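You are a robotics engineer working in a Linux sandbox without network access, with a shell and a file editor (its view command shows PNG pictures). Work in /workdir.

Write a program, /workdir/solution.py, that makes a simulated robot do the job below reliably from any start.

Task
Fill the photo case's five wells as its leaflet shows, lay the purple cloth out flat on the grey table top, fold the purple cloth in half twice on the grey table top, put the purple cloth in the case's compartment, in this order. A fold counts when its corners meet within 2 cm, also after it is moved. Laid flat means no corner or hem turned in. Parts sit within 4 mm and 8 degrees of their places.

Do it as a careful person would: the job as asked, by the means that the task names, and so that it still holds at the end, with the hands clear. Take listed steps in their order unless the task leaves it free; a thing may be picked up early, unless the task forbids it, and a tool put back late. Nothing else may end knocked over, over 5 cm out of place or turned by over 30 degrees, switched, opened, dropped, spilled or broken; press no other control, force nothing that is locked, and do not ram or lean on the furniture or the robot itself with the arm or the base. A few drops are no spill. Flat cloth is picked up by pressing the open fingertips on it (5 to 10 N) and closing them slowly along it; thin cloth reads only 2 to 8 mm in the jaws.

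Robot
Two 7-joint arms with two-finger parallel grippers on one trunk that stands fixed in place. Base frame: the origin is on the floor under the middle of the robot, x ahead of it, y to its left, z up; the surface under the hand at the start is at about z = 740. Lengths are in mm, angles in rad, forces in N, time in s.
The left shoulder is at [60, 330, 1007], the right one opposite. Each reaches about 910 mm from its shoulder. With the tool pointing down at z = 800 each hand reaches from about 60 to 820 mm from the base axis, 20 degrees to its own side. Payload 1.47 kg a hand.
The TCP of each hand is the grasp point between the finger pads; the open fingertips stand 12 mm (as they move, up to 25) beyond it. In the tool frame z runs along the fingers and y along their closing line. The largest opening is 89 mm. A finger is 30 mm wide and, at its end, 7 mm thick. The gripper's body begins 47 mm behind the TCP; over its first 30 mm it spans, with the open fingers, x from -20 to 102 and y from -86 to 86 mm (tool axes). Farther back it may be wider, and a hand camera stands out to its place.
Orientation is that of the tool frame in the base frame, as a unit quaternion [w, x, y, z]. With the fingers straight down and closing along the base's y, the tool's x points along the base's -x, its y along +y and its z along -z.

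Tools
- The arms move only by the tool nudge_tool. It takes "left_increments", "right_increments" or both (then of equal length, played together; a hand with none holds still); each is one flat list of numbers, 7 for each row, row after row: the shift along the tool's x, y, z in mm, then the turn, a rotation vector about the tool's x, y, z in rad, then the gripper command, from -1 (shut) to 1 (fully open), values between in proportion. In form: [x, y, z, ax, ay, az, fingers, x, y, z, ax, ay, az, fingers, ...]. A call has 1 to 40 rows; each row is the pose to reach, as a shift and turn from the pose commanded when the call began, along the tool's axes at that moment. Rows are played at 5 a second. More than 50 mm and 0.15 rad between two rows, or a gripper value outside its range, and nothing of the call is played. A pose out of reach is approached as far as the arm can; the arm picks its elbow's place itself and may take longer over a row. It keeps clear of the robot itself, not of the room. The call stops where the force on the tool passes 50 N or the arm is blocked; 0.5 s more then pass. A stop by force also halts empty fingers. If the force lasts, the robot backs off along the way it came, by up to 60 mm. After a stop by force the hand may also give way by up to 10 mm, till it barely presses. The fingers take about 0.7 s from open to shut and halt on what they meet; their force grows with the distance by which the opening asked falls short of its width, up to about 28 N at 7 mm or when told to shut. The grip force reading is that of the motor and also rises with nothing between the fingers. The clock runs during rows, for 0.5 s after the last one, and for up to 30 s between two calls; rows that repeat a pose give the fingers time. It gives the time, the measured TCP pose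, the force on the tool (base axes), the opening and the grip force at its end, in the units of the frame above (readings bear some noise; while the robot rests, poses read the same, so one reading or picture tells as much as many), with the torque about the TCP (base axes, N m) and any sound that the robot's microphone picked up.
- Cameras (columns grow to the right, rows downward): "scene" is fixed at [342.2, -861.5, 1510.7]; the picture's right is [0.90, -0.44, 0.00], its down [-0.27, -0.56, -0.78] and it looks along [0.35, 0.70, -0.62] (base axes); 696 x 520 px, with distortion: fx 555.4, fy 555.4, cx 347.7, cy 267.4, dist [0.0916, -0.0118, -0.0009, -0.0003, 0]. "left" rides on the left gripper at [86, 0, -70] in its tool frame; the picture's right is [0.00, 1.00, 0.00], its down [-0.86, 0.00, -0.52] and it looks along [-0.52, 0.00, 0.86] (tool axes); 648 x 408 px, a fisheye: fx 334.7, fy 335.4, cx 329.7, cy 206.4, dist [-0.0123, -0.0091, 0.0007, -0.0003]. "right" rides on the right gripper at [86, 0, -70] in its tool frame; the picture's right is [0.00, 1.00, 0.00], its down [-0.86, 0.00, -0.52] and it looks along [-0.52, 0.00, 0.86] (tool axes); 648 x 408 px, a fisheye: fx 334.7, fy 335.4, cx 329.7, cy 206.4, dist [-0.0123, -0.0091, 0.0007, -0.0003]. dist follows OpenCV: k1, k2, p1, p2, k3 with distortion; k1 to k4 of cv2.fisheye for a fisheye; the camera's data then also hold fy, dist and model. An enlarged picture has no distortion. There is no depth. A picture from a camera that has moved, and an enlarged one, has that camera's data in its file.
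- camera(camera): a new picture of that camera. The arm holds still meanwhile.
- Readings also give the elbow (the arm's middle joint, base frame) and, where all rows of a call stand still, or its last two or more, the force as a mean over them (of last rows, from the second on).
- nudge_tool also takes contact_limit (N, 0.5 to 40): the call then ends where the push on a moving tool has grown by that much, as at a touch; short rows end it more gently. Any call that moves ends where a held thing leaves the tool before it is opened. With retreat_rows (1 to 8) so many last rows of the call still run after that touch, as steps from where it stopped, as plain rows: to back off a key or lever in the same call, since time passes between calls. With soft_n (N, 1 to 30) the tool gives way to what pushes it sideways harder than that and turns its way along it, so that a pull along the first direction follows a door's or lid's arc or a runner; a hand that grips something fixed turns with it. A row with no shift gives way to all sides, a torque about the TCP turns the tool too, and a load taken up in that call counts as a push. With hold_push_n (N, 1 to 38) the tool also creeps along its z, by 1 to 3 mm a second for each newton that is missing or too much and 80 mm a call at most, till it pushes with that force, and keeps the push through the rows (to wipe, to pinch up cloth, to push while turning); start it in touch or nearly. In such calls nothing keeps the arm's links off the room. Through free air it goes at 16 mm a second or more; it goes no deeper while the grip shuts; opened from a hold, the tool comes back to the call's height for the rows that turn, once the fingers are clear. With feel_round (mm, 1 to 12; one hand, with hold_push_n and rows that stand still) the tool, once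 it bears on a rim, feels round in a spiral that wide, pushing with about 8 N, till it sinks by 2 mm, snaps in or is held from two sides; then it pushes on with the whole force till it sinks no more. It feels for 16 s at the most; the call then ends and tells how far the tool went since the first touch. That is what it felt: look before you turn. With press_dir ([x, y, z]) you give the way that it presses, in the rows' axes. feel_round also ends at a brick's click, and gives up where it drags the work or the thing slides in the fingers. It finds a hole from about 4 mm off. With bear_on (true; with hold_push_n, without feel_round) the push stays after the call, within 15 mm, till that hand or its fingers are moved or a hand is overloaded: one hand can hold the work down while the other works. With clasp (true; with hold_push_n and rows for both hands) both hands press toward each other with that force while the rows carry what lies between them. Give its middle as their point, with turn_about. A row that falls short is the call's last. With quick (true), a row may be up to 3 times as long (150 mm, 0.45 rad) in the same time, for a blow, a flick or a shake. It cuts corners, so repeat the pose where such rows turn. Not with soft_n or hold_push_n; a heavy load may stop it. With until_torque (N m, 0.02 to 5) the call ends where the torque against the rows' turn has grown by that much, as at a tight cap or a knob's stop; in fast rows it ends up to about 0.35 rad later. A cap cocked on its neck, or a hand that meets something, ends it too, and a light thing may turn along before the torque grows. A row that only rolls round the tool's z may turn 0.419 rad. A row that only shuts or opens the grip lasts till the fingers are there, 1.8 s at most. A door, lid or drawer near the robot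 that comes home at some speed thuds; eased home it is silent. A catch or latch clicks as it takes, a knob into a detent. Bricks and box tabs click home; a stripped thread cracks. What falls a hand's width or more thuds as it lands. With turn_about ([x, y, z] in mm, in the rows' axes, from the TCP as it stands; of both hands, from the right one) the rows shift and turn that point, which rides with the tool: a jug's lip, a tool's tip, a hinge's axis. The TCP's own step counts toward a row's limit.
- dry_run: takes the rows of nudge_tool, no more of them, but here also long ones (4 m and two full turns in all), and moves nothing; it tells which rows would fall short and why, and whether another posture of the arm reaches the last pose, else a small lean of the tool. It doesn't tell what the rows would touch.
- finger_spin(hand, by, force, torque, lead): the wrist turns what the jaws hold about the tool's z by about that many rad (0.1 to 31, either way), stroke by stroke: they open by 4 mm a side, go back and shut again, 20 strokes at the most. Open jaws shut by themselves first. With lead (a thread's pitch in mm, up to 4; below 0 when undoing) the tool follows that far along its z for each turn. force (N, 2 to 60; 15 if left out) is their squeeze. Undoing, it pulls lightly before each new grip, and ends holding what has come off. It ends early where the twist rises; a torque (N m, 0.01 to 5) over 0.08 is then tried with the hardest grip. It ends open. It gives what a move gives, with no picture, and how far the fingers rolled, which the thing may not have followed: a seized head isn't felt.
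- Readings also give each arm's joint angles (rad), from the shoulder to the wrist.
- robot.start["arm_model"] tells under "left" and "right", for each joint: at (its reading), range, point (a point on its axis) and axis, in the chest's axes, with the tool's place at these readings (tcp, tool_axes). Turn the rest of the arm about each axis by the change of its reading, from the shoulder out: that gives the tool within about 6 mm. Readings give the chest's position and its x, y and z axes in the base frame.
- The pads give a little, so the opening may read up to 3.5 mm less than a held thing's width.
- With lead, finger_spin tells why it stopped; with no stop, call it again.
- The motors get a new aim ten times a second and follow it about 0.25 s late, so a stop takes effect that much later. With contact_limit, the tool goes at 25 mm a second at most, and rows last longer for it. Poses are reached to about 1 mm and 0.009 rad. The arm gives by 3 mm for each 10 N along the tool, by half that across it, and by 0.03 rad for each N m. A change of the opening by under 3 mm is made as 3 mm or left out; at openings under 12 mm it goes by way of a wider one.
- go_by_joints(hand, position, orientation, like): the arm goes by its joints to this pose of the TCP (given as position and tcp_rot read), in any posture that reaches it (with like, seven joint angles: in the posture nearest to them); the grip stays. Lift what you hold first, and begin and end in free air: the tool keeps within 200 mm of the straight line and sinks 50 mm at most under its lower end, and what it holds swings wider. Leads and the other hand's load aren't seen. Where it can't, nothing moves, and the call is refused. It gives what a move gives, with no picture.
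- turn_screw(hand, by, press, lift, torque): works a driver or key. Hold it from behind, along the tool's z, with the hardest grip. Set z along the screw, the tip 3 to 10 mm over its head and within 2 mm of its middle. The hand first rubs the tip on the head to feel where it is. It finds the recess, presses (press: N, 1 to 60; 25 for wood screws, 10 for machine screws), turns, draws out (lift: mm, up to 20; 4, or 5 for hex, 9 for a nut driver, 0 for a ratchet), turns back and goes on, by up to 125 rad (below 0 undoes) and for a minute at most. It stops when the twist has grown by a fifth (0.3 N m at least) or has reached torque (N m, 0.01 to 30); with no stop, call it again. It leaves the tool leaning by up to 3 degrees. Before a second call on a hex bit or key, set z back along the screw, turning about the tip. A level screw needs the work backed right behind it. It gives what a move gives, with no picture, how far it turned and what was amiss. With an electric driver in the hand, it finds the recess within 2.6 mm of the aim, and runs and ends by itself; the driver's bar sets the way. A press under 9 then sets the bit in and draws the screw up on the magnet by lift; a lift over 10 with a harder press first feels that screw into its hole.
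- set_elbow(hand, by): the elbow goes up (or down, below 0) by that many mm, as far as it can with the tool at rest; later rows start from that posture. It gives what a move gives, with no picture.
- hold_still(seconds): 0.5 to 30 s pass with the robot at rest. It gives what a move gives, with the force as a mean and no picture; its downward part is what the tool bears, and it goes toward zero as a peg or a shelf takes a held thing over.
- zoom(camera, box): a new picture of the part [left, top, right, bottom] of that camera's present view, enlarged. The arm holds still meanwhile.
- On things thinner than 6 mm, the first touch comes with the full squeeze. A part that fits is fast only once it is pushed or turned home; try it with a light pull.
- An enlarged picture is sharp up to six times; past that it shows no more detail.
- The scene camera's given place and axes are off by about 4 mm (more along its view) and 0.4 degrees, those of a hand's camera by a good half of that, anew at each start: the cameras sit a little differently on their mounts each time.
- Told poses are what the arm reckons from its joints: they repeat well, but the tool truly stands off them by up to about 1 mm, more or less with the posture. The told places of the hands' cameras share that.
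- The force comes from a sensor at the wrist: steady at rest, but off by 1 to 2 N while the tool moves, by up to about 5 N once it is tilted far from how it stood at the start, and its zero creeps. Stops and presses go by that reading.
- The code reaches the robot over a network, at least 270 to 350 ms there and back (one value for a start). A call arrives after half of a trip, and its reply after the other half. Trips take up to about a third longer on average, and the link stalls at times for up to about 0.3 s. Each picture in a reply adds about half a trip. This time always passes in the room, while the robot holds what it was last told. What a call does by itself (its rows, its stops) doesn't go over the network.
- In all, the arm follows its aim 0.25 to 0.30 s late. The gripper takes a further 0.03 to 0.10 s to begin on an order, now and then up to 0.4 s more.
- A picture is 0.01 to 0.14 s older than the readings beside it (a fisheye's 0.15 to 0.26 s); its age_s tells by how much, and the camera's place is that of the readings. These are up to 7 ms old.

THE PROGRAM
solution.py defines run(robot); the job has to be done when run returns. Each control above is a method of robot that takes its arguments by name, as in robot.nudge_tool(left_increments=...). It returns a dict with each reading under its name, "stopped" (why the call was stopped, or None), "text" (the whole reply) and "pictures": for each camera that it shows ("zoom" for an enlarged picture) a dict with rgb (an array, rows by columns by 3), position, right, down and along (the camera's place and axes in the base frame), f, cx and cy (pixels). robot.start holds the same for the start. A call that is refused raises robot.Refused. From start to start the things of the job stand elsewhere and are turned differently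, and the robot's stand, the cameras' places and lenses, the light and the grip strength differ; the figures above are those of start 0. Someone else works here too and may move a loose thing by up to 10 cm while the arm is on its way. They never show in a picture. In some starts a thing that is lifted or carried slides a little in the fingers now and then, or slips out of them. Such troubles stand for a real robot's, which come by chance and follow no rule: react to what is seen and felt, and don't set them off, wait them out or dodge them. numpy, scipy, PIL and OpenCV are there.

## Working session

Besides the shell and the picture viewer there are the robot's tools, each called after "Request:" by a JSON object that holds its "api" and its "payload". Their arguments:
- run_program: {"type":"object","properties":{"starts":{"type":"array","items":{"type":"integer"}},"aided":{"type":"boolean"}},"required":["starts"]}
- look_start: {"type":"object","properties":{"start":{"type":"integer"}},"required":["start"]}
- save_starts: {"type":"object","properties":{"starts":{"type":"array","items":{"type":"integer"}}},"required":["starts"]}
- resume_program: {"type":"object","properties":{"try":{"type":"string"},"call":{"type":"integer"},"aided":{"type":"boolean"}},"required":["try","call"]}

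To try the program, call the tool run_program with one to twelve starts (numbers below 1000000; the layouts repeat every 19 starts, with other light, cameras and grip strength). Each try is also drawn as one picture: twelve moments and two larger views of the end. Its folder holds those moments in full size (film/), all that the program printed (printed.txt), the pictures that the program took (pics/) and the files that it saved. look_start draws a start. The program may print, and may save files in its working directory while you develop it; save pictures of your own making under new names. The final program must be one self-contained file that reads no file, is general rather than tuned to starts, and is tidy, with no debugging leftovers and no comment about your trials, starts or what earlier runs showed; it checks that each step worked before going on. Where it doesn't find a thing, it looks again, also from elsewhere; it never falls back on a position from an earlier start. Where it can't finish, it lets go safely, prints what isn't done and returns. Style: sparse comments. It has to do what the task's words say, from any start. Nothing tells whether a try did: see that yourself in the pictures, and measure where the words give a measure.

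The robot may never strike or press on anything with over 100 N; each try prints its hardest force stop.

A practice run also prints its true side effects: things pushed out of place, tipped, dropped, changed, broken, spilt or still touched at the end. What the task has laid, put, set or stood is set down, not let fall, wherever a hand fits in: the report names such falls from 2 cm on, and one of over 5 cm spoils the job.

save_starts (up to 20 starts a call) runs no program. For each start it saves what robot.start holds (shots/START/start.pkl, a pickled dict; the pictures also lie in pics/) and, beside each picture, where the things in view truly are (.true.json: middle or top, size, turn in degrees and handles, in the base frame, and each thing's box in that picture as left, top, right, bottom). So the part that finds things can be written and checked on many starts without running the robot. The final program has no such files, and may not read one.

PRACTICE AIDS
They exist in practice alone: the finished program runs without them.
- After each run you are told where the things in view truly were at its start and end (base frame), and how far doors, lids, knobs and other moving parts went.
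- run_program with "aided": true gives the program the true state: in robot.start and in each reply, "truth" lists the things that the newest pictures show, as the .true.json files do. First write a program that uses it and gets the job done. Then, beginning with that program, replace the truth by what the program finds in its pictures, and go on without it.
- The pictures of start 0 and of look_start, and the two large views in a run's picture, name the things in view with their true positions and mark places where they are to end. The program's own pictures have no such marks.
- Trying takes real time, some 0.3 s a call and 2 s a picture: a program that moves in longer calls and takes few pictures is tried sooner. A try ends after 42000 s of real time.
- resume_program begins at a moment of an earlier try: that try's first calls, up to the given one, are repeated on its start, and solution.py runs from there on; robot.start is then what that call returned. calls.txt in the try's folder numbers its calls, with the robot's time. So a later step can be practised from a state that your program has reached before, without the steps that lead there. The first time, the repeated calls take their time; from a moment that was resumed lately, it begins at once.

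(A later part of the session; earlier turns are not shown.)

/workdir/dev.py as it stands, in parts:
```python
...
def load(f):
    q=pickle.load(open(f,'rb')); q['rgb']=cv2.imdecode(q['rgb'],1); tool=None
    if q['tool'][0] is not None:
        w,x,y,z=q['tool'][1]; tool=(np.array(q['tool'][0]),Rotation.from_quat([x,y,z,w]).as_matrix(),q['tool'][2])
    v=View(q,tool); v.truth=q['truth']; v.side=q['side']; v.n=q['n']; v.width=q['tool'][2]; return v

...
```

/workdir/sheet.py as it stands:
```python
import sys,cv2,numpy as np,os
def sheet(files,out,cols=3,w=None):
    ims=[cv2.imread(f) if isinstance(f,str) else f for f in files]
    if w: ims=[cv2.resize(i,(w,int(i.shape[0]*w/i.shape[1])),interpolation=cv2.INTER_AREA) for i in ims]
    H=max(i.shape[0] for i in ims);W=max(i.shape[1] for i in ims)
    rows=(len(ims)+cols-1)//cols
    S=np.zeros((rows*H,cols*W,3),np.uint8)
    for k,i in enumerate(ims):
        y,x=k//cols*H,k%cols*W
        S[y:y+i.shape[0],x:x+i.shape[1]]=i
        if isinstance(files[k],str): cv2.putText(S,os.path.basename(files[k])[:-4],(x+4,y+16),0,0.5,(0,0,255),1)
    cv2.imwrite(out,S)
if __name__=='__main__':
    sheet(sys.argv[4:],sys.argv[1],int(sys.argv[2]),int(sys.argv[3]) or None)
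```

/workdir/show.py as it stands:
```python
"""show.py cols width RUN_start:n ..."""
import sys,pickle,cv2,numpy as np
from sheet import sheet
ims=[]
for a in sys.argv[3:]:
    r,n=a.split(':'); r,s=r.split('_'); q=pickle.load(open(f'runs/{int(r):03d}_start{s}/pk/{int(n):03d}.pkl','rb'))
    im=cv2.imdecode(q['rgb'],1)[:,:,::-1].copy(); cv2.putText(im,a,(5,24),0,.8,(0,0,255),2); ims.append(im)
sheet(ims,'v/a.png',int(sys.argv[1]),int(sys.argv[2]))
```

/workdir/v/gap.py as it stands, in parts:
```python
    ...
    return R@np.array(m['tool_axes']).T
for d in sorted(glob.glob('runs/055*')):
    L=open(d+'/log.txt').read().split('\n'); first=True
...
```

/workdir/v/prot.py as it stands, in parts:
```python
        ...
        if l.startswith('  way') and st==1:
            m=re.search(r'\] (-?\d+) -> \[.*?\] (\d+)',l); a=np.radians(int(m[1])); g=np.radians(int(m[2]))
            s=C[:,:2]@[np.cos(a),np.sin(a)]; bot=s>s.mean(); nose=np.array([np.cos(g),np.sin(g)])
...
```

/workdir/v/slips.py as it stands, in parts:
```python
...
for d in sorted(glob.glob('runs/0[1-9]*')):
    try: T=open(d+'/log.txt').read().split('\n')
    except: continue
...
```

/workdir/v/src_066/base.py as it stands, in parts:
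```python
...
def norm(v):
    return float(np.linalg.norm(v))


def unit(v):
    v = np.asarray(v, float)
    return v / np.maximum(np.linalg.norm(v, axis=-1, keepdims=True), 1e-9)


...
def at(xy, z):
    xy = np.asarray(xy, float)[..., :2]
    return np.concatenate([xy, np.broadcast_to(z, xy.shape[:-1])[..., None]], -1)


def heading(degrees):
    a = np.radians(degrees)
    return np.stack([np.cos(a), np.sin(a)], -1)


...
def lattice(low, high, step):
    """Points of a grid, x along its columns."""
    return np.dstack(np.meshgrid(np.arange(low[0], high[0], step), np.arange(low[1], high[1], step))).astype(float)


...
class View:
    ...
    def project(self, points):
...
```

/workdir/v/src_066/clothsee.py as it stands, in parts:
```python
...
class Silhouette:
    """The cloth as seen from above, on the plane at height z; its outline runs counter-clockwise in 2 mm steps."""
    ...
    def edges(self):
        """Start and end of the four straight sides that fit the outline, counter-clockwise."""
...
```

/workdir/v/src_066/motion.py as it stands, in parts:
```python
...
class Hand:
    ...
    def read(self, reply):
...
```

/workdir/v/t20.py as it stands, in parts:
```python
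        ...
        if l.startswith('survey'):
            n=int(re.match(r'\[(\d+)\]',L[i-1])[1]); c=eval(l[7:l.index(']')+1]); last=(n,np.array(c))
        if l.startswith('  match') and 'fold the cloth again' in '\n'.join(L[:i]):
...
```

View /workdir/v/a.png

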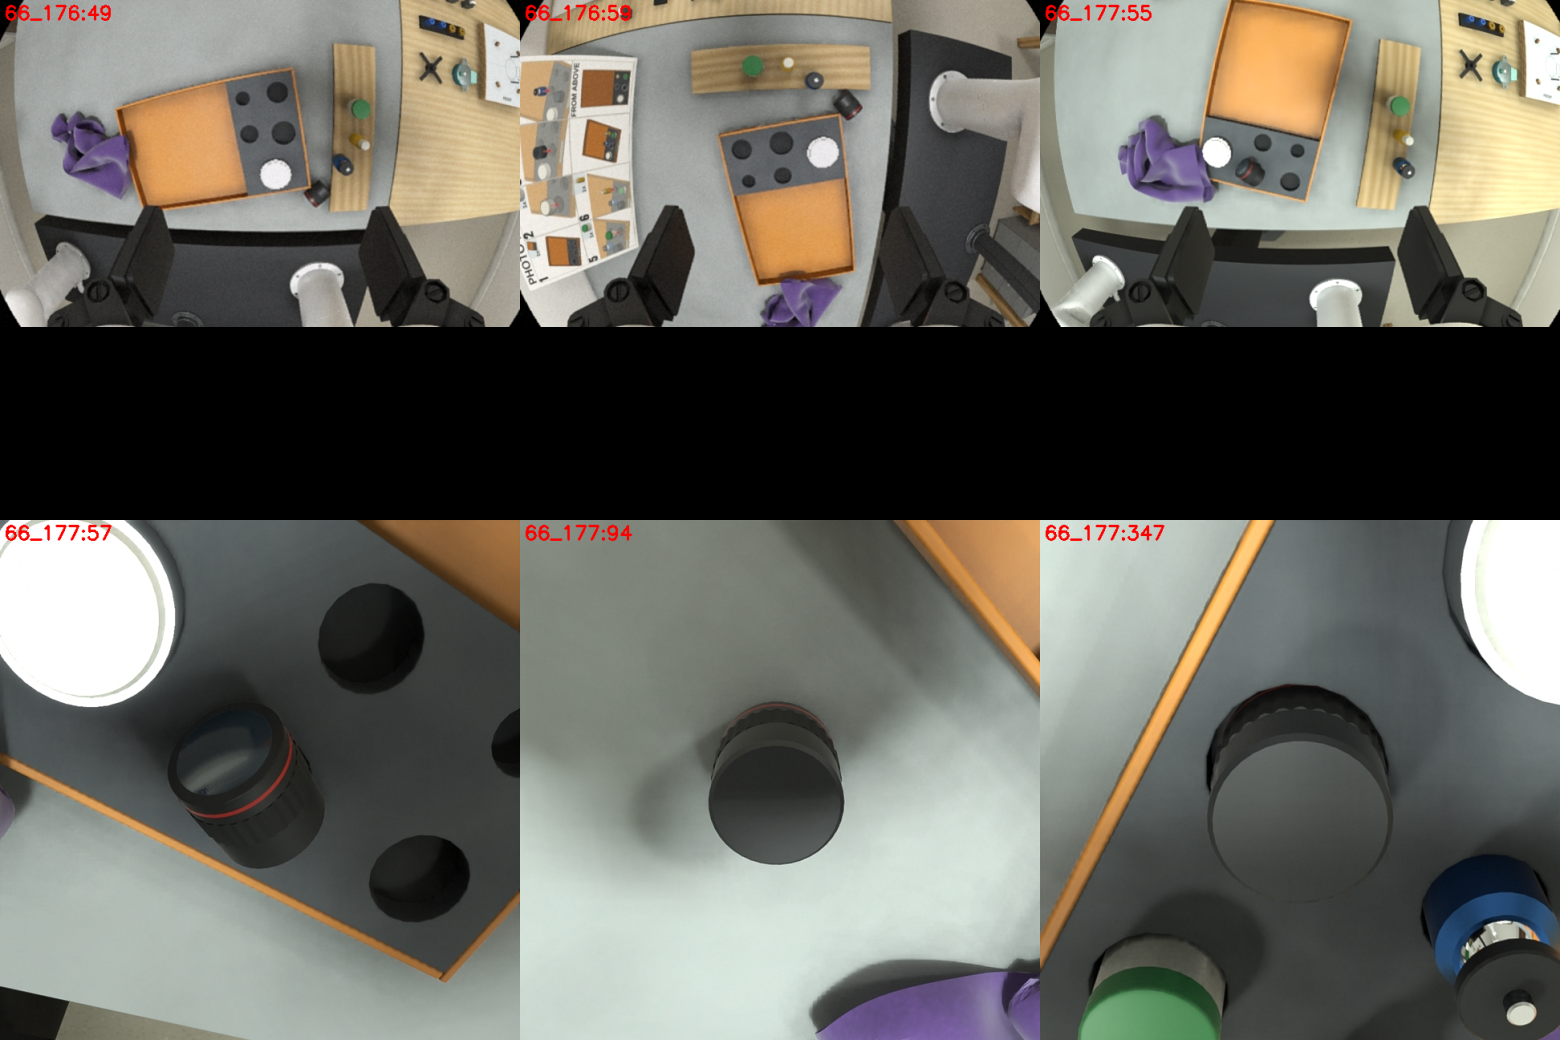

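```bash
cd /workdir
./lx 066_start187 227 256 230 | cut -c1-230; echo ....; ./lx 066_start180 404 420 300
```

```text
[227] zoom {camera: left,box: [180,21,486,325]}
survey [467,250] 102 [([636,81],0),([641,423],0),([302,424],0.2),([297,78],0)] [346,345,339,343]
   true [[295,76,741],[298,418,741],[641,421,741],[639,81,741]] 0.99 749 d [342,343,340,344,489,479]
  oblong [338,342,344,345] 2 4 -5.7938
[228] {left: 21,right: 21} t=603 L[502,265,1138] F[-0.1,0.1,0.1] w88 q[0.7,0.3,-0.8,1.2,0.4,2.1,-2.6] R[370,-430,1031] F[-0.1,0.1,-0.5] w50 q[-0.2,-0.5,-0.1,2.3,-0.1,1.3,-1.4]
[229] {left: 4,right: 4} t=605 L[511,268,1140] F[-0.3,0.4,0.2] w88 q[0.5,0.5,-0.8,1,0.4,2.2,-2.9] R[369,-430,1031] F[-0.5,-0.1,-0.4] w50 q[-0.2,-0.5,-0.1,2.3,-0.1,1.3,-1.4]
[230] camera {camera: left}
[231] zoom {camera: left,box: [174,27,482,334]}
survey [466,249] 102 [([635,80],0),([639,422],0),([300,423],0.3),([295,76],0)] [346,345,338,343]
   true [[295,76,741],[298,418,741],[641,421,741],[639,81,741]] 0.99 749 d [342,343,340,344,489,479]
  left mount [-0.8,0.3,-0.4]
  diagonals 482 487
  oblong [338,343,344,346] 2 5 -6.5906997
[232] {left: 20,right: 20} t=612 L[482,367,1116] F[0,0.3,0.4] w88 q[1.4,0.2,-1.8,1.6,0.3,1.8,-0.3] R[369,-429,1031] F[-0.3,-0.1,-0.3] w50 q[-0.1,-0.5,-0.2,2.3,-0.1,1.3,-1.6]
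[233] {left: 13,right: 13} t=615 L[467,421,1103] F[0,-0.1,0.1] w88 q[1.3,0.7,-2,1.8,0.7,1.8,0.8] R[369,-429,1031] F[-0.6,-0.2,-0.6] w50 q[-0.1,-0.5,-0.2,2.3,-0.1,1.3,-1.7]
[234] camera {camera: left}
[235] zoom {camera: left,box: [201,46,461,304]}
survey [466,250] 102 [([636,80],0),([639,421],0),([300,422],0),([296,76],0)] [344,338,343,346]
   true [[295,76,741],[298,418,741],[641,421,741],[639,81,741]] 0.99 749 d [342,343,340,344,489,479]
[236] {left: 4,right: 4} t=619 L[369,430,1031] F[0,-0.4,-0.3] w88 q[1.6,0.9,-2.3,2.3,0.6,1.6,0.4] R[370,-429,1032] F[-0.3,0,-0.2] w50 q[-0,-0.5,-0.2,2.3,-0.1,1.3,-2]
[237] {right: 8} t=622 R[548,-229,1202] F[0.3,-0.1,-0.3] w50 q[0.1,0.1,-0.2,1.3,0.4,1.7,-1.5]
[238] camera {camera: right}
  room [649,-8] [556,-126] 83 [458,100]
  curls [([297,423],np.float64(-0.4)),([293,77],np.float64(0.3)),([638,81],np.float64(3.8)),([640,420],np.float64(1.2))] [np.float64(0),np.float64(0),np.float64(0),np.float64(0)]
  CURL [(0,0),(0,0),(4,0),(1,0)] 0
PHASE fold the cloth
  way 2.6 [('r',[315,250],-180),('l',[616,250],-180)] -90 -> [485,105] 285 [[0,0,-5,-5,-5,0,0],[0,5,5,5,5,0,5]]
[239] set_elbow {hand: left,by: 767702345925294} t=631 L[369,430,1031] F[0.1,0.1,0.2] w88 q[2.5,0.6,-2.9,2.3,0.1,1.3,0.9]
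[240] go_by_joints {hand: left,position: [369,430,1031],orientation: [np.float64(-0.001999095613805856),np.float64(0.7816463849980896),np.float64(0.623717831507427),np.float64(0.000999547806902928)],like: [-0.31050346971090115,-0.
[241] {left: 15,right: 15} t=640 L[617,252,833] F[0.1,0,0.3] w46 q[-0,0.5,0.2,1.8,-0.1,0.9,0.2] R[314,250,833] F[-0.2,0,-0.3] w47 q[1,0.7,0.2,1.4,-0.2,1,1.3]
[242] camera {camera: right}
  match 0 744
[243] {right: 15,left: 15,contact_limit: 5} t=645 L[616,250,765] F[0.4,0.3,0.7] w46 q[-0,0.6,0.2,1.8,-0.1,0.7,0.2] R[316,250,765] F[-0.7,-0.3,-0.3] w45 q[1,0.8,0.2,1.5,-0.2,0.9,1.3] !! ["stopped in row 15 (left hand): touch
[244] {right: 8,left: 8,hold_push_n: 8} t=653 L[618,250,766] F[-0.4,0.5,7.6] w2.4 q[-0,0.6,0.2,1.8,-0.1,0.7,0.2] R[316,251,766] F[0.1,-1.4,7.9] w2.4 q[1,0.8,0.2,1.5,-0.2,0.9,1.3]
  pinched [2.4,2.4]
   true [[293,98,741],[298,400,741],[645,402,741],[638,100,741]] 0.88 758 d [302,347,302,345,465,453]
[245] {right: 2,left: 2} t=654 L[614,251,776] F[0.1,0,0] w2.4 q[-0,0.6,0.2,1.9,-0.1,0.7,0.2] R[314,248,775] F[-0.4,-0.1,-0.3] w2.4 q[1,0.8,0.2,1.5,-0.2,0.9,1.3]
  lifted [2.4,2.4]
[246] {right: 26,left: 26} t=661 L[615,183,799] F[-0.1,-0.1,0.1] w2.4 q[0.3,0.7,0.1,1.5,-0.4,1.2,0.8] R[332,107,799] F[0.4,-0.1,-0.5] w2.4 q[0.4,0.4,0.5,2.3,0.3,0.4,0.4]
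  w [2.4,2.4]
   true [[266,247,742],[293,238,742],[601,338,741],[592,319,750]] 0.48 792 d [28,324,23,334,347,310]
[247] {right: 15,left: 15,contact_limit: 6} t=665 L[632,131,774] F[0,0.2,0.1] w2.4 q[0.4,1.1,0.1,0.8,-0.4,1.6,0.8] R[346,51,771] F[0.6,-0.1,-0.6] w2.4 q[-0.3,0.6,1.1,2.4,0.8,0.1,-0.4]
[248] {right: 2,left: 2} t=667 L[628,143,781] F[0,0,0.2] w32 q[0.4,1.1,0.1,0.9,-0.4,1.6,0.8] R[344,61,780] F[0.3,-0.5,-0.6] w32 q[-0.3,0.6,1.1,2.4,0.8,0.1,-0.4]
[249] {right: 4,left: 4} t=669 L[634,131,848] F[-0.2,0,0.2] w32 q[0.4,1.1,0.1,0.7,-0.4,1.8,0.8] R[348,46,844] F[0.5,-0.3,-0.4] w32 q[-0.5,0.4,1.3,2.5,0.8,0.4,-0.3]
[250] camera {camera: right}
[251] camera {camera: left}
  F1Z ['B0','T0','T0','B0']
[252] {left: 12,right: 12} t=675 L[418,180,1138] F[-0.1,-0.2,0] w88 q[0.3,-0.6,0.1,2.3,-0.1,1.1,0.5] R[369,-429,1032] F[-0.5,0.3,-0.3] w32 q[-2.6,0.7,2.5,2.3,-0.4,1.4,0.8]
[253] camera {camera: left}
[254] zoom {camera: left,box: [197,44,469,317]}
survey [467,174] 51 [([654,133],0),([613,300],0),([280,210],0),([325,44],0)] [171,341,172,345]
   true [[277,209,742],[303,197,742],[613,299,741],[602,280,748]] 0.52 749 d [29,326,23,333,348,310]
  oblong [171,171,341,345] 2 3 -3
PHASE fold the cloth again
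  way 5.1 [('l',[451,236],-75),('r',[486,101],-75)] 15 -> [455,125] 300 [[10,9,9,9,9,9,9,9,8],[-10,-9,-9,-9,-10,-10,-9,-8,-8]]
  STRIP lat [10,-6,7,-11] along [173,157,-175,-153] z [0,7,1,1] inset 10
[255] set_elbow {hand: right,by: 28234686588611} t=686 R[369,-429,1033] F[-0.3,0,-0.3] w32 q[-3,0.6,2.8,2.3,-0.2,1.3,0.5]
[256] go_by_joints {hand: right,position: [369,-429,1032],orientation: [np.float64(0.003000211522368754),np.float64(0.9470667705610699),np.float64(-0.32102263289345667),np.float64(0)],like: [-0.3072329189966842,-0.5282403980721873
....
[404] camera {camera: right}
[405] {left: 21,right: 21} t=1051 L[370,430,1031] F[0.5,0,0.2] w32 q[0.1,-0.6,-0.3,2.3,-0.2,1.3,-2] R[359,-33,1140] F[-1.4,-0.3,-0.5] w88 q[-0,-0.6,0.7,2.1,0.1,1.2,0.6]
[406] camera {camera: right}
[407] zoom {camera: right,box: [246,90,429,272]}
survey [400,-43] 25 [([505,-99],0),([458,64],0),([292,11],0),([346,-151],0)] [172,168,172,173]
   true [[295,14,743],[298,-4,747],[295,14,748],[298,16,744]] 0.27 757 d [19,18,5,4,5,20]
  REP seen fwd [14,-4,-5,-4] lat [2,0,-3,0] z [6,2,3,7] max 20 [32,88]
  oblong [167,171,172,173] 2 4.2 -3
PHASE put the cloth in the compartment
[408] {left: 10,right: 10} t=1055 L[370,429,1032] F[0.4,0.1,0] w32 q[0.1,-0.6,-0.3,2.3,-0.2,1.3,-2.2] R[372,-431,1033] F[-1,0.3,-0.4] w88 q[-0.3,-0.5,-0,2.3,-0,1.3,0.5]
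[409] {right: 18} t=1060 R[421,-346,1200] F[-1,-0.1,-0.5] w88 q[0.2,-0.3,-0.4,1.7,0.3,1.8,-1.7]
[410] camera {camera: right}
  room [595,-158] [421,-297] 14 [397,-63]
  way 1.5 [('l',[423,-117],-162)] -72 -> [380,60] 270 [[-10,-10,-9,-9,-9,-9,-8]]
[411] {left: 18,right: 18} t=1068 L[420,-151,843] F[0.1,-0.2,0.6] w38 q[1,1.3,0.3,0.4,-0.6,2,1.2] R[369,-430,1032] F[-0.9,0.1,-0.3] w88 q[0.1,-0.6,-0.3,2.3,-0.2,1.3,-1.7] !! ['left hand out of reach,approached as far as the arm can: row 17 (row 17: the arm is stretched; short by 19 mm and 0.07 rad)'
  REARRANGE FAILED
[412] {left: 3} t=1069 L[419,-150,862] F[-0.1,-0.1,0.5] w38 q[1,1.3,0.3,0.4,-0.5,2,1.2] !! ['left hand out of reach,approached as far as the arm can: row 1 (row 1: the arm is stretched; short by 20 mm and 0 rad)']
[413] go_by_joints {hand: left,position: [370,429,1032],orientation: [np.float64(0),np.float64(0.8376527327995194),np.float64(0.5462031666271233),np.float64(0)],like: [-0.3120421215625333,-0.5246080739786882,-0,2.3432626974453945,-0,1.3229380301230869,0.8436074747182615]} t=1072 L[369,430,1031] F[0.
[414] {left: 15,right: 15} t=1076 L[418,-153,844] F[0.5,-0.2,0.7] w38 q[1,1.3,0.5,0.4,-0.7,2,1.4] R[369,-430,1031] F[-0.7,-0.5,-0.3] w88 q[0.1,-0.6,-0.3,2.3,-0.2,1.3,-1.8] !! ['left hand out of reach,approached as far as the arm can: row 14 (row 14: the arm is stretched; short by 19 mm and 0.035 rad
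  REARRANGE FAILED
[415] {left: 14,right: 14} t=1081 L[370,430,1032] F[0.4,0.2,0.1] w38 q[-0.3,-0.5,0,2.3,0,1.3,0.9] R[352,-63,1138] F[-1.4,-0.3,0.1] w88 q[-0.2,-0.8,0.7,2.1,0.3,1.2,0.4]
[416] camera {camera: right}
[417] zoom {camera: right,box: [226,87,407,268]}
survey [399,-43] 25 [([345,-150],0),([503,-98],0),([457,63],0),([292,10],0.1)] [170,166,169,171]
   true [[295,14,743],[298,-4,747],[295,14,748],[298,16,744]] 0.27 757 d [19,18,5,4,5,20]
  REP seen fwd [14,-4,-5,-4] lat [2,0,-3,0] z [6,2,3,7] max 20 [38,88]
[418] {left: 9,right: 9} t=1085 L[370,428,1031] F[0.3,0,0.3] w38 q[-0.3,-0.5,-0,2.3,-0,1.3,0.7] R[370,-430,1030] F[-1.1,0.1,-0.5] w88 q[-0.6,-0.5,0.2,2.3,0.1,1.3,0.3]
[419] {right: 18} t=1090 R[420,-346,1202] F[-1.1,-0.1,-0.5] w88 q[-0.1,-0.3,-0.2,1.7,0.4,1.8,-1.8]
[420] camera {camera: right}
  room [595,-158] [421,-297] 14 [397,-64]
  inside 235
  oblong [166,169,170,171] 2 3.5969 -2
PHASE put the cloth in the compartment
```

```bash
cd /workdir && python3 show.py 3 520 66_187:227 66_187:235 66_187:254 66_187:276 66_187:294 66_187:315
```

```text
(no output)
```

View /workdir/v/a.png

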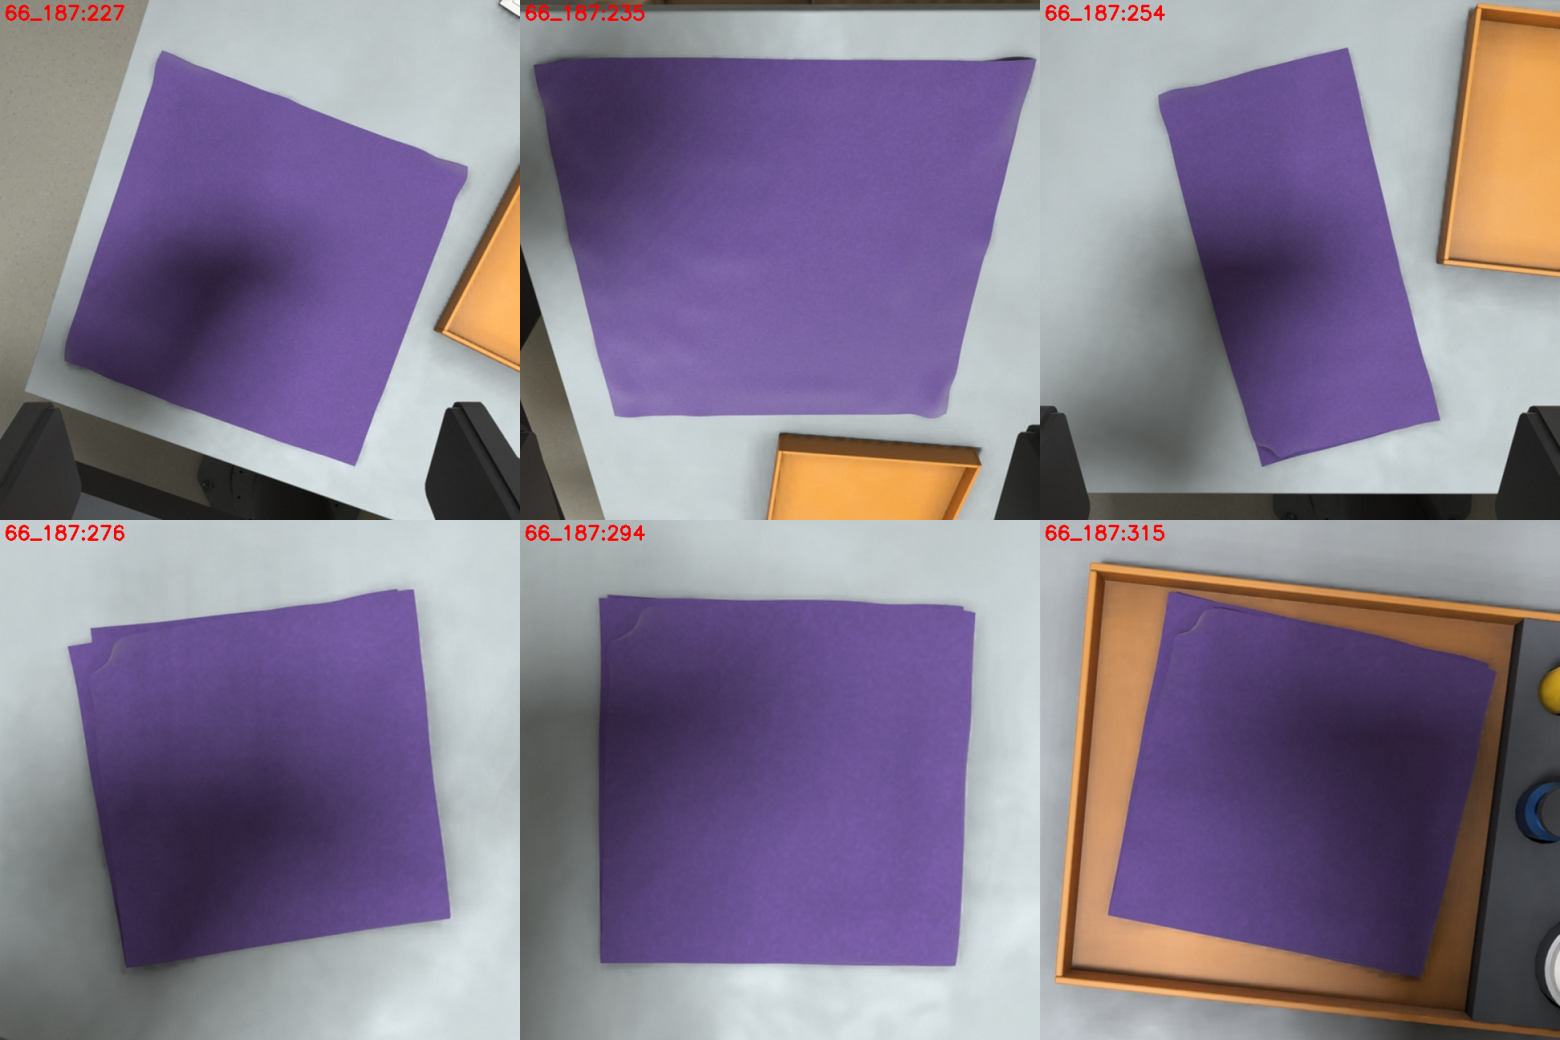

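```bash
cd /workdir
cat > v/f1tuck.py <<'EOF'
from dev import *
import re
rows=[]
for d in sorted(glob.glob('runs/06[3-9]*')+glob.glob('runs/07*')+glob.glob('runs/055*')):
    try: T=open(d+'/log.txt').read().split('\n')
    except: continue
    S=[];n=0;ev=[]
    for i,l in enumerate(T):
        m=re.match(r'\[(\d+)\]',l)
        if m: n=int(m[1])
        if l.startswith('survey') and T[i+1].startswith('   true'):
            c=T[i+1]; S.append((i,n,np.array(eval(c[8:c.index(']]')+2])),float(l.split(']')[1].split()[0]),float(c.split(']]')[1].split()[1])))
        if l=='PHASE fold the cloth': ev.append(i)
    for i in ev:
        before=[s for s in S if s[0]<i]; after=[s for s in S if s[0]>i]
        if not after or not 40<after[0][3]<60: continue
        way=next(l for l in T[i:] if l.startswith('  way'))
        m=re.search(r'\] (-?\d+) -> \[.*?\] (\d+)',way); ahead,goal=int(m[1]),int(m[2])
        C=before[-1][2]; top=(C[:,:2]-C[:,:2].mean(0))@heading(ahead)<0
        A=after[0]; v=load(f'{d}/pk/{A[1]:03d}.pkl'); sh=Silhouette(v,np.array(eval(T[A[0]][7:T[A[0]].index(']')+1])),745)
        miss=np.linalg.norm(A[2][:,None,:2]-sh.edges[:,0],axis=2).min(1)
        D=np.sort(np.linalg.norm(A[2][:,None]-A[2],axis=2)[np.triu_indices(4,1)])[:2]
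        flats=[s[1] for s in before if (s[2]==C).all() or np.abs(s[2]-C).max()<2]
        rows.append(dict(d=d,flats=flats,C=C,top=top,miss=miss,pairs=D,strip=A[1],after=A[2],topz=before[-1][4],ahead=ahead,goal=goal))
        print(d[5:],flats,A[1],'ahead',ahead,goal,'topz',int(before[-1][4]-741),[('T' if t else 'B')+f'{z-741}:{m:.0f}' for t,z,m in zip(top,C[:,2],miss)],D.round(),'BAD' if D.max()>15 else '')
pickle.dump(rows,open('v/f1rows.pkl','wb'))
EOF
PYTHONPATH=. python3 v/f1tuck.py
```

```text
Traceback (most recent call last):
  File "/workdir/v/f1tuck.py", line 1, in <module>
    from dev import *
  File "/workdir/dev.py", line 3, in <module>
    for _f in open('/workdir/src/ORDER').read().split(): exec(compile(open(f'/workdir/src/{_f}.py').read(),_f+'.py','exec'))
                                                         ~~~~^^^^^^^^^^^^^^^^^^^^^^^^^^^^^^^^^^^^^^^^^^^^^^^^^^^^^^^^^^^^^^^
  File "base.py", line 5, in <module>
    """logs calls; keeps the truth if there is one"""
    ^^^^^^
ModuleNotFoundError: No module named 'cv2'
```

```bash
cd /workdir && echo $PYTHONPATH; cat > py <<'EOF'
#!/bin/bash
cd /workdir; PYTHONPATH=/workdir:$PYTHONPATH exec python3 "$@"
EOF
chmod +x py; ./py v/f1tuck.py
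```

```text
055_start123 [69, 72] 88 ahead 0 0 topz 13 ['B0:8', 'T0:16', 'T0:6', 'B0:9'] [ 5. 16.] BAD
055_start123 [275] 291 ahead 0 0 topz 7 ['B0:8', 'B0:9', 'T0:6', 'T4:6'] [5. 7.] 
055_start124 [120, 123] 138 ahead -89 270 topz 12 ['T0:7', 'T9:8', 'B9:4', 'B0:7'] [ 4. 13.] 
055_start124 [275] 290 ahead 270 270 topz 12 ['B3:6', 'T1:7', 'T8:1', 'B12:12'] [ 6. 14.] 
055_start125 [140] 155 ahead -79 270 topz 5 ['T1:7', 'B0:1', 'B0:7', 'T0:7'] [6. 7.] 
055_start125 [353] 367 ahead -85 270 topz 23 ['B7:6', 'B4:8', 'T14:6', 'T23:23'] [11. 32.] BAD
055_start127 [71] 86 ahead 182 180 topz 6 ['T0:1', 'T0:4', 'B0:4', 'B0:4'] [2. 3.] 
055_start127 [199] 215 ahead -164 180 topz 15 ['T4:8', 'T15:13', 'B0:5', 'B12:4'] [10. 16.] BAD
055_start127 [334] 351 ahead 181 180 topz 14 ['B0:6', 'T14:13', 'T13:2', 'B12:0'] [13. 15.] 
055_start129 [177, 181] 197 ahead -183 165 topz 9 ['B7:1', 'T0:12', 'T0:1', 'B1:2'] [ 2. 12.] 
055_start129 [368] 382 ahead -90 270 topz 21 ['B1:4', 'B21:35', 'T4:19', 'T8:20'] [20. 38.] BAD
055_start130 [105, 108] 123 ahead -89 285 topz 14 ['B0:7', 'T14:9', 'T0:5', 'B0:11'] [ 6. 14.] 
055_start130 [361] 377 ahead -90 285 topz 16 ['B9:7', 'B16:7', 'T0:8', 'T0:5'] [2. 4.] 
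055_start132 [71] 86 ahead -179 195 topz 11 ['T0:2', 'B0:1', 'B0:4', 'T11:5'] [ 2. 12.] 
055_start132 [244] 261 ahead 181 195 topz 13 ['B3:3', 'T0:29', 'T0:1', 'B13:5'] [ 5. 30.] BAD
055_start133 [236, 239] 253 ahead 267 270 topz 17 ['B5:10', 'B17:27', 'T6:4', 'T2:5'] [ 5. 25.] BAD
055_start134 [115] 130 ahead 186 180 topz 12 ['T0:2', 'T12:11', 'B0:2', 'B0:3'] [ 4. 16.] BAD
055_start134 [340] 356 ahead -181 180 topz 16 ['T8:6', 'T9:7', 'B16:6', 'B10:27'] [14. 25.] BAD
055_start136 [105, 109] 124 ahead 270 285 topz 12 ['B12:1', 'T3:5', 'T2:2', 'B4:28'] [ 9. 28.] BAD
055_start137 [126, 130] 148 ahead -182 180 topz 7 ['T5:1', 'T0:2', 'B0:7', 'B1:6'] [5. 5.] 
055_start137 [326] 343 ahead 181 180 topz 16 ['B0:6', 'B0:3', 'T0:6', 'T16:2'] [ 3. 19.] BAD
055_start138 [264] 278 ahead 268 285 topz 11 ['B11:7', 'T8:13', 'T0:5', 'B1:6'] [ 5. 16.] BAD
063_start139 [177] 194 ahead -2 15 topz 10 ['B10:1', 'B0:16', 'T0:6', 'T0:2'] [ 3. 14.] 
063_start141 [186] 201 ahead -89 285 topz 6 ['B0:8', 'T0:7', 'T0:5', 'B0:10'] [2. 5.] 
063_start142 [153] 167 ahead 2 15 topz 6 ['B0:8', 'B0:6', 'T0:6', 'T0:6'] [2. 3.] 
063_start143 [105] 120 ahead 266 285 topz 7 ['T0:5', 'T0:10', 'B0:2', 'B0:9'] [5. 9.] 
063_start144 [84] 100 ahead 2 15 topz 7 ['B1:4', 'B0:11', 'T0:4', 'T0:4'] [6. 6.] 
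063_start145 [83] 99 ahead 2 15 topz 8 ['B0:7', 'B0:7', 'T0:3', 'T0:7'] [2. 4.] 
063_start146 [112] 126 ahead -17 15 topz 5 ['B0:11', 'T0:4', 'T1:2', 'B0:6'] [3. 8.] 
063_start147 [101] 116 ahead -18 15 topz 5 ['T0:7', 'B0:8', 'B0:12', 'T-2:8'] [ 7. 12.] 
063_start148 [108] 123 ahead -16 300 topz 8 ['T0:10', 'B0:13', 'B5:11', 'T0:8'] [3. 3.] 
063_start149 [144] 158 ahead 269 285 topz 10 ['T0:2', 'B0:4', 'B5:7', 'T5:8'] [2. 7.] 
063_start150 [141] 155 ahead -90 270 topz 9 ['B5:10', 'B0:7', 'T0:3', 'T3:7'] [ 4. 12.] 
064_start151 [83, 86] 101 ahead -1 15 topz 15 ['B3:3', 'B0:8', 'T0:3', 'T0:2'] [5. 7.] 
064_start152 [102, 105] 120 ahead 269 270 topz 11 ['B0:2', 'B0:6', 'T0:1', 'T9:6'] [ 5. 14.] 
064_start153 [72, 75] 93 ahead 180 195 topz 12 ['T0:3', 'T12:15', 'B1:2', 'B4:3'] [ 6. 20.] BAD
064_start153 [276] 293 ahead 179 195 topz 7 ['T0:3', 'T0:9', 'B-1:2', 'B1:2'] [5. 9.] 
064_start154 [68] 82 ahead -3 15 topz 7 ['T0:7', 'B0:4', 'B2:8', 'T0:4'] [4. 9.] 
064_start155 [170] 186 ahead -89 285 topz 21 ['T2:2', 'B21:46', 'B0:2', 'T0:4'] [ 3. 46.] BAD
064_start156 [179, 182] 196 ahead 258 270 topz 22 ['B2:3', 'B0:6', 'T0:3', 'T22:18'] [ 6. 28.] BAD
064_start157 [57] 72 ahead 1 285 topz 7 ['B0:10', 'B7:4', 'T0:5', 'T0:6'] [1. 6.] 
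064_start157 [186] 201 ahead 270 285 topz 11 ['T8:10', 'B11:12', 'B10:10', 'T0:8'] [4. 5.] 
064_start158 [53, 56] 74 ahead 0 15 topz 8 ['B1:6', 'B0:11', 'T0:6', 'T0:10'] [8. 8.] 
064_start158 [170] 185 ahead 0 15 topz 8 ['T5:7', 'B0:11', 'B0:16', 'T0:11'] [ 7. 11.] 
064_start159 [113, 117] 131 ahead 269 285 topz 14 ['T0:5', 'T8:13', 'B14:13', 'B0:12'] [10. 24.] BAD
064_start161 [83] 100 ahead -5 15 topz 19 ['B19:11', 'T0:2', 'T0:2', 'B12:23'] [ 9. 24.] BAD
064_start162 [70, 73] 93 ahead 269 285 topz 10 ['T0:4', 'T0:11', 'B2:6', 'B0:14'] [12. 17.] BAD
065_start163 [97, 100, 104] 122 ahead -89 270 topz 8 ['B0:3', 'T0:16', 'T0:4', 'B0:3'] [ 5. 19.] BAD
065_start164 [83, 86] 104 ahead 2 15 topz 6 ['B0:7', 'B0:7', 'T0:1', 'T0:2'] [6. 9.] 
065_start166 [152, 155, 159] 175 ahead -87 285 topz 11 ['T2:4', 'B11:9', 'B2:7', 'T0:5'] [2. 5.] 
065_start167 [126, 129] 149 ahead -197 180 topz 11 ['B11:8', 'T0:3', 'T4:1', 'B0:4'] [5. 7.] 
065_start168 [54, 58, 62] 81 ahead -89 285 topz 13 ['T0:3', 'B1:7', 'B13:2', 'T0:5'] [3. 7.] 
065_start169 [87, 91, 100] 119 ahead 267 285 topz 9 ['T0:1', 'T0:5', 'B0:5', 'B0:3'] [4. 5.] 
065_start170 [114, 117, 121] 136 ahead -1 15 topz 11 ['B2:10', 'T0:15', 'T2:0', 'B0:2'] [ 2. 18.] BAD
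065_start171 [216, 219] 236 ahead -89 270 topz 14 ['T5:3', 'T9:6', 'B6:10', 'B14:27'] [16. 31.] BAD
065_start172 [53, 61] 80 ahead 2 15 topz 6 ['B0:9', 'B5:6', 'T0:2', 'T-2:5'] [4. 4.] 
065_start173 [83, 86] 101 ahead 4 15 topz 6 ['B0:6', 'B0:5', 'T0:3', 'T2:6'] [4. 4.] 
065_start173 [238, 241] 259 ahead 4 15 topz 11 ['B0:9', 'B0:22', 'T0:5', 'T0:7'] [ 6. 18.] BAD
065_start175 [81, 89] 107 ahead -189 195 topz 7 ['T0:9', 'T6:5', 'B0:6', 'B0:4'] [6. 8.] 
066_start177 [241, 244] 261 ahead -88 270 topz 7 ['B2:10', 'B0:8', 'T0:7', 'T0:7'] [2. 3.] 
066_start178 [214, 218, 222] 241 ahead 0 285 topz 9 ['T0:10', 'T0:5', 'B7:7', 'B0:14'] [5. 7.] 
066_start179 [203, 206] 225 ahead -89 285 topz 5 ['T0:6', 'B0:7', 'B-1:5', 'T-2:6'] [2. 6.] 
066_start180 [365, 368] 386 ahead 4 15 topz 9 ['B0:3', 'T0:0', 'T0:1', 'B9:3'] [3. 6.] 
066_start181 [227, 230] 247 ahead -91 285 topz 9 ['B0:5', 'T0:4', 'T0:3', 'B0:5'] [5. 6.] 
066_start182 [239, 242, 246] 263 ahead -90 270 topz 13 ['T0:7', 'T0:15', 'B4:12', 'B0:9'] [ 4. 11.] 
066_start183 [236, 244] 262 ahead 14 15 topz 7 ['B0:11', 'T0:5', 'T0:7', 'B-3:10'] [5. 7.] 
066_start184 [243, 252, 256] 271 ahead 270 285 topz 12 ['B0:11', 'B0:8', 'T0:8', 'T0:5'] [4. 7.] 
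066_start185 [251, 254] 269 ahead 161 195 topz 9 ['T0:2', 'B-2:1', 'B0:4', 'T3:1'] [2. 5.] 
066_start186 [211, 214, 218] 234 ahead -31 285 topz 6 ['T0:6', 'T0:8', 'B0:3', 'B0:6'] [4. 9.] 
066_start187 [227, 231, 235] 254 ahead -90 285 topz 8 ['B0:5', 'T0:28', 'T0:3', 'B0:24'] [23. 29.] BAD
```

```bash
cd /workdir && cat > v/f1crop.py <<'EOF'
from dev import *
from sheet import sheet
rows=pickle.load(open('v/f1rows.pkl','rb')); items=[]
for r in rows:
    if int(r['d'][5:8])<int(sys.argv[1]): continue
    v=load(f"{r['d']}/pk/{r['flats'][0]:03d}.pkl"); C=r['C']; sh=Silhouette(v,C[:,:2].mean(0),742)
    for k in (1,3):
        if C[k,2]-741>5: continue
        c=sh.edges[:,0][np.linalg.norm(sh.edges[:,0]-C[k,:2],axis=1).argmin()]
        a=unit(C[(k+1)%4,:2]-C[k,:2]); b=unit(C[k-1,:2]-C[k,:2])
        g=lattice((-15,-15),(65,65),0.4); P=c+g[...,:1]*a+g[...,1:]*b
        px=v.project(at(P,742)).astype(np.float32); im=cv2.remap(np.asarray(pickle_rgb:=cv2.imdecode(pickle.load(open(f"{r['d']}/pk/{r['flats'][0]:03d}.pkl",'rb'))['rgb'],1)),px[...,0],px[...,1],cv2.INTER_LINEAR)[:,:,::-1].astype(float)
        m=np.median(im[100:,100:],axis=(0,1)); im=np.clip((im/m-1)*2.2*128+128,0,255).astype(np.uint8).copy()
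        cv2.putText(im,f"{r['d'][-3:]} c{k} {'T' if r['top'][k] else 'B'}{r['miss'][k]:.0f}",(45,190),0,.6,(0,0,255),2)
        items.append((r['miss'][k],im))
items.sort(key=lambda t:-t[0]); sheet([im for _,im in items[:48]],'v/a.png',8,190)
EOF
./py v/f1crop.py 63
```

```text
(no output)
```

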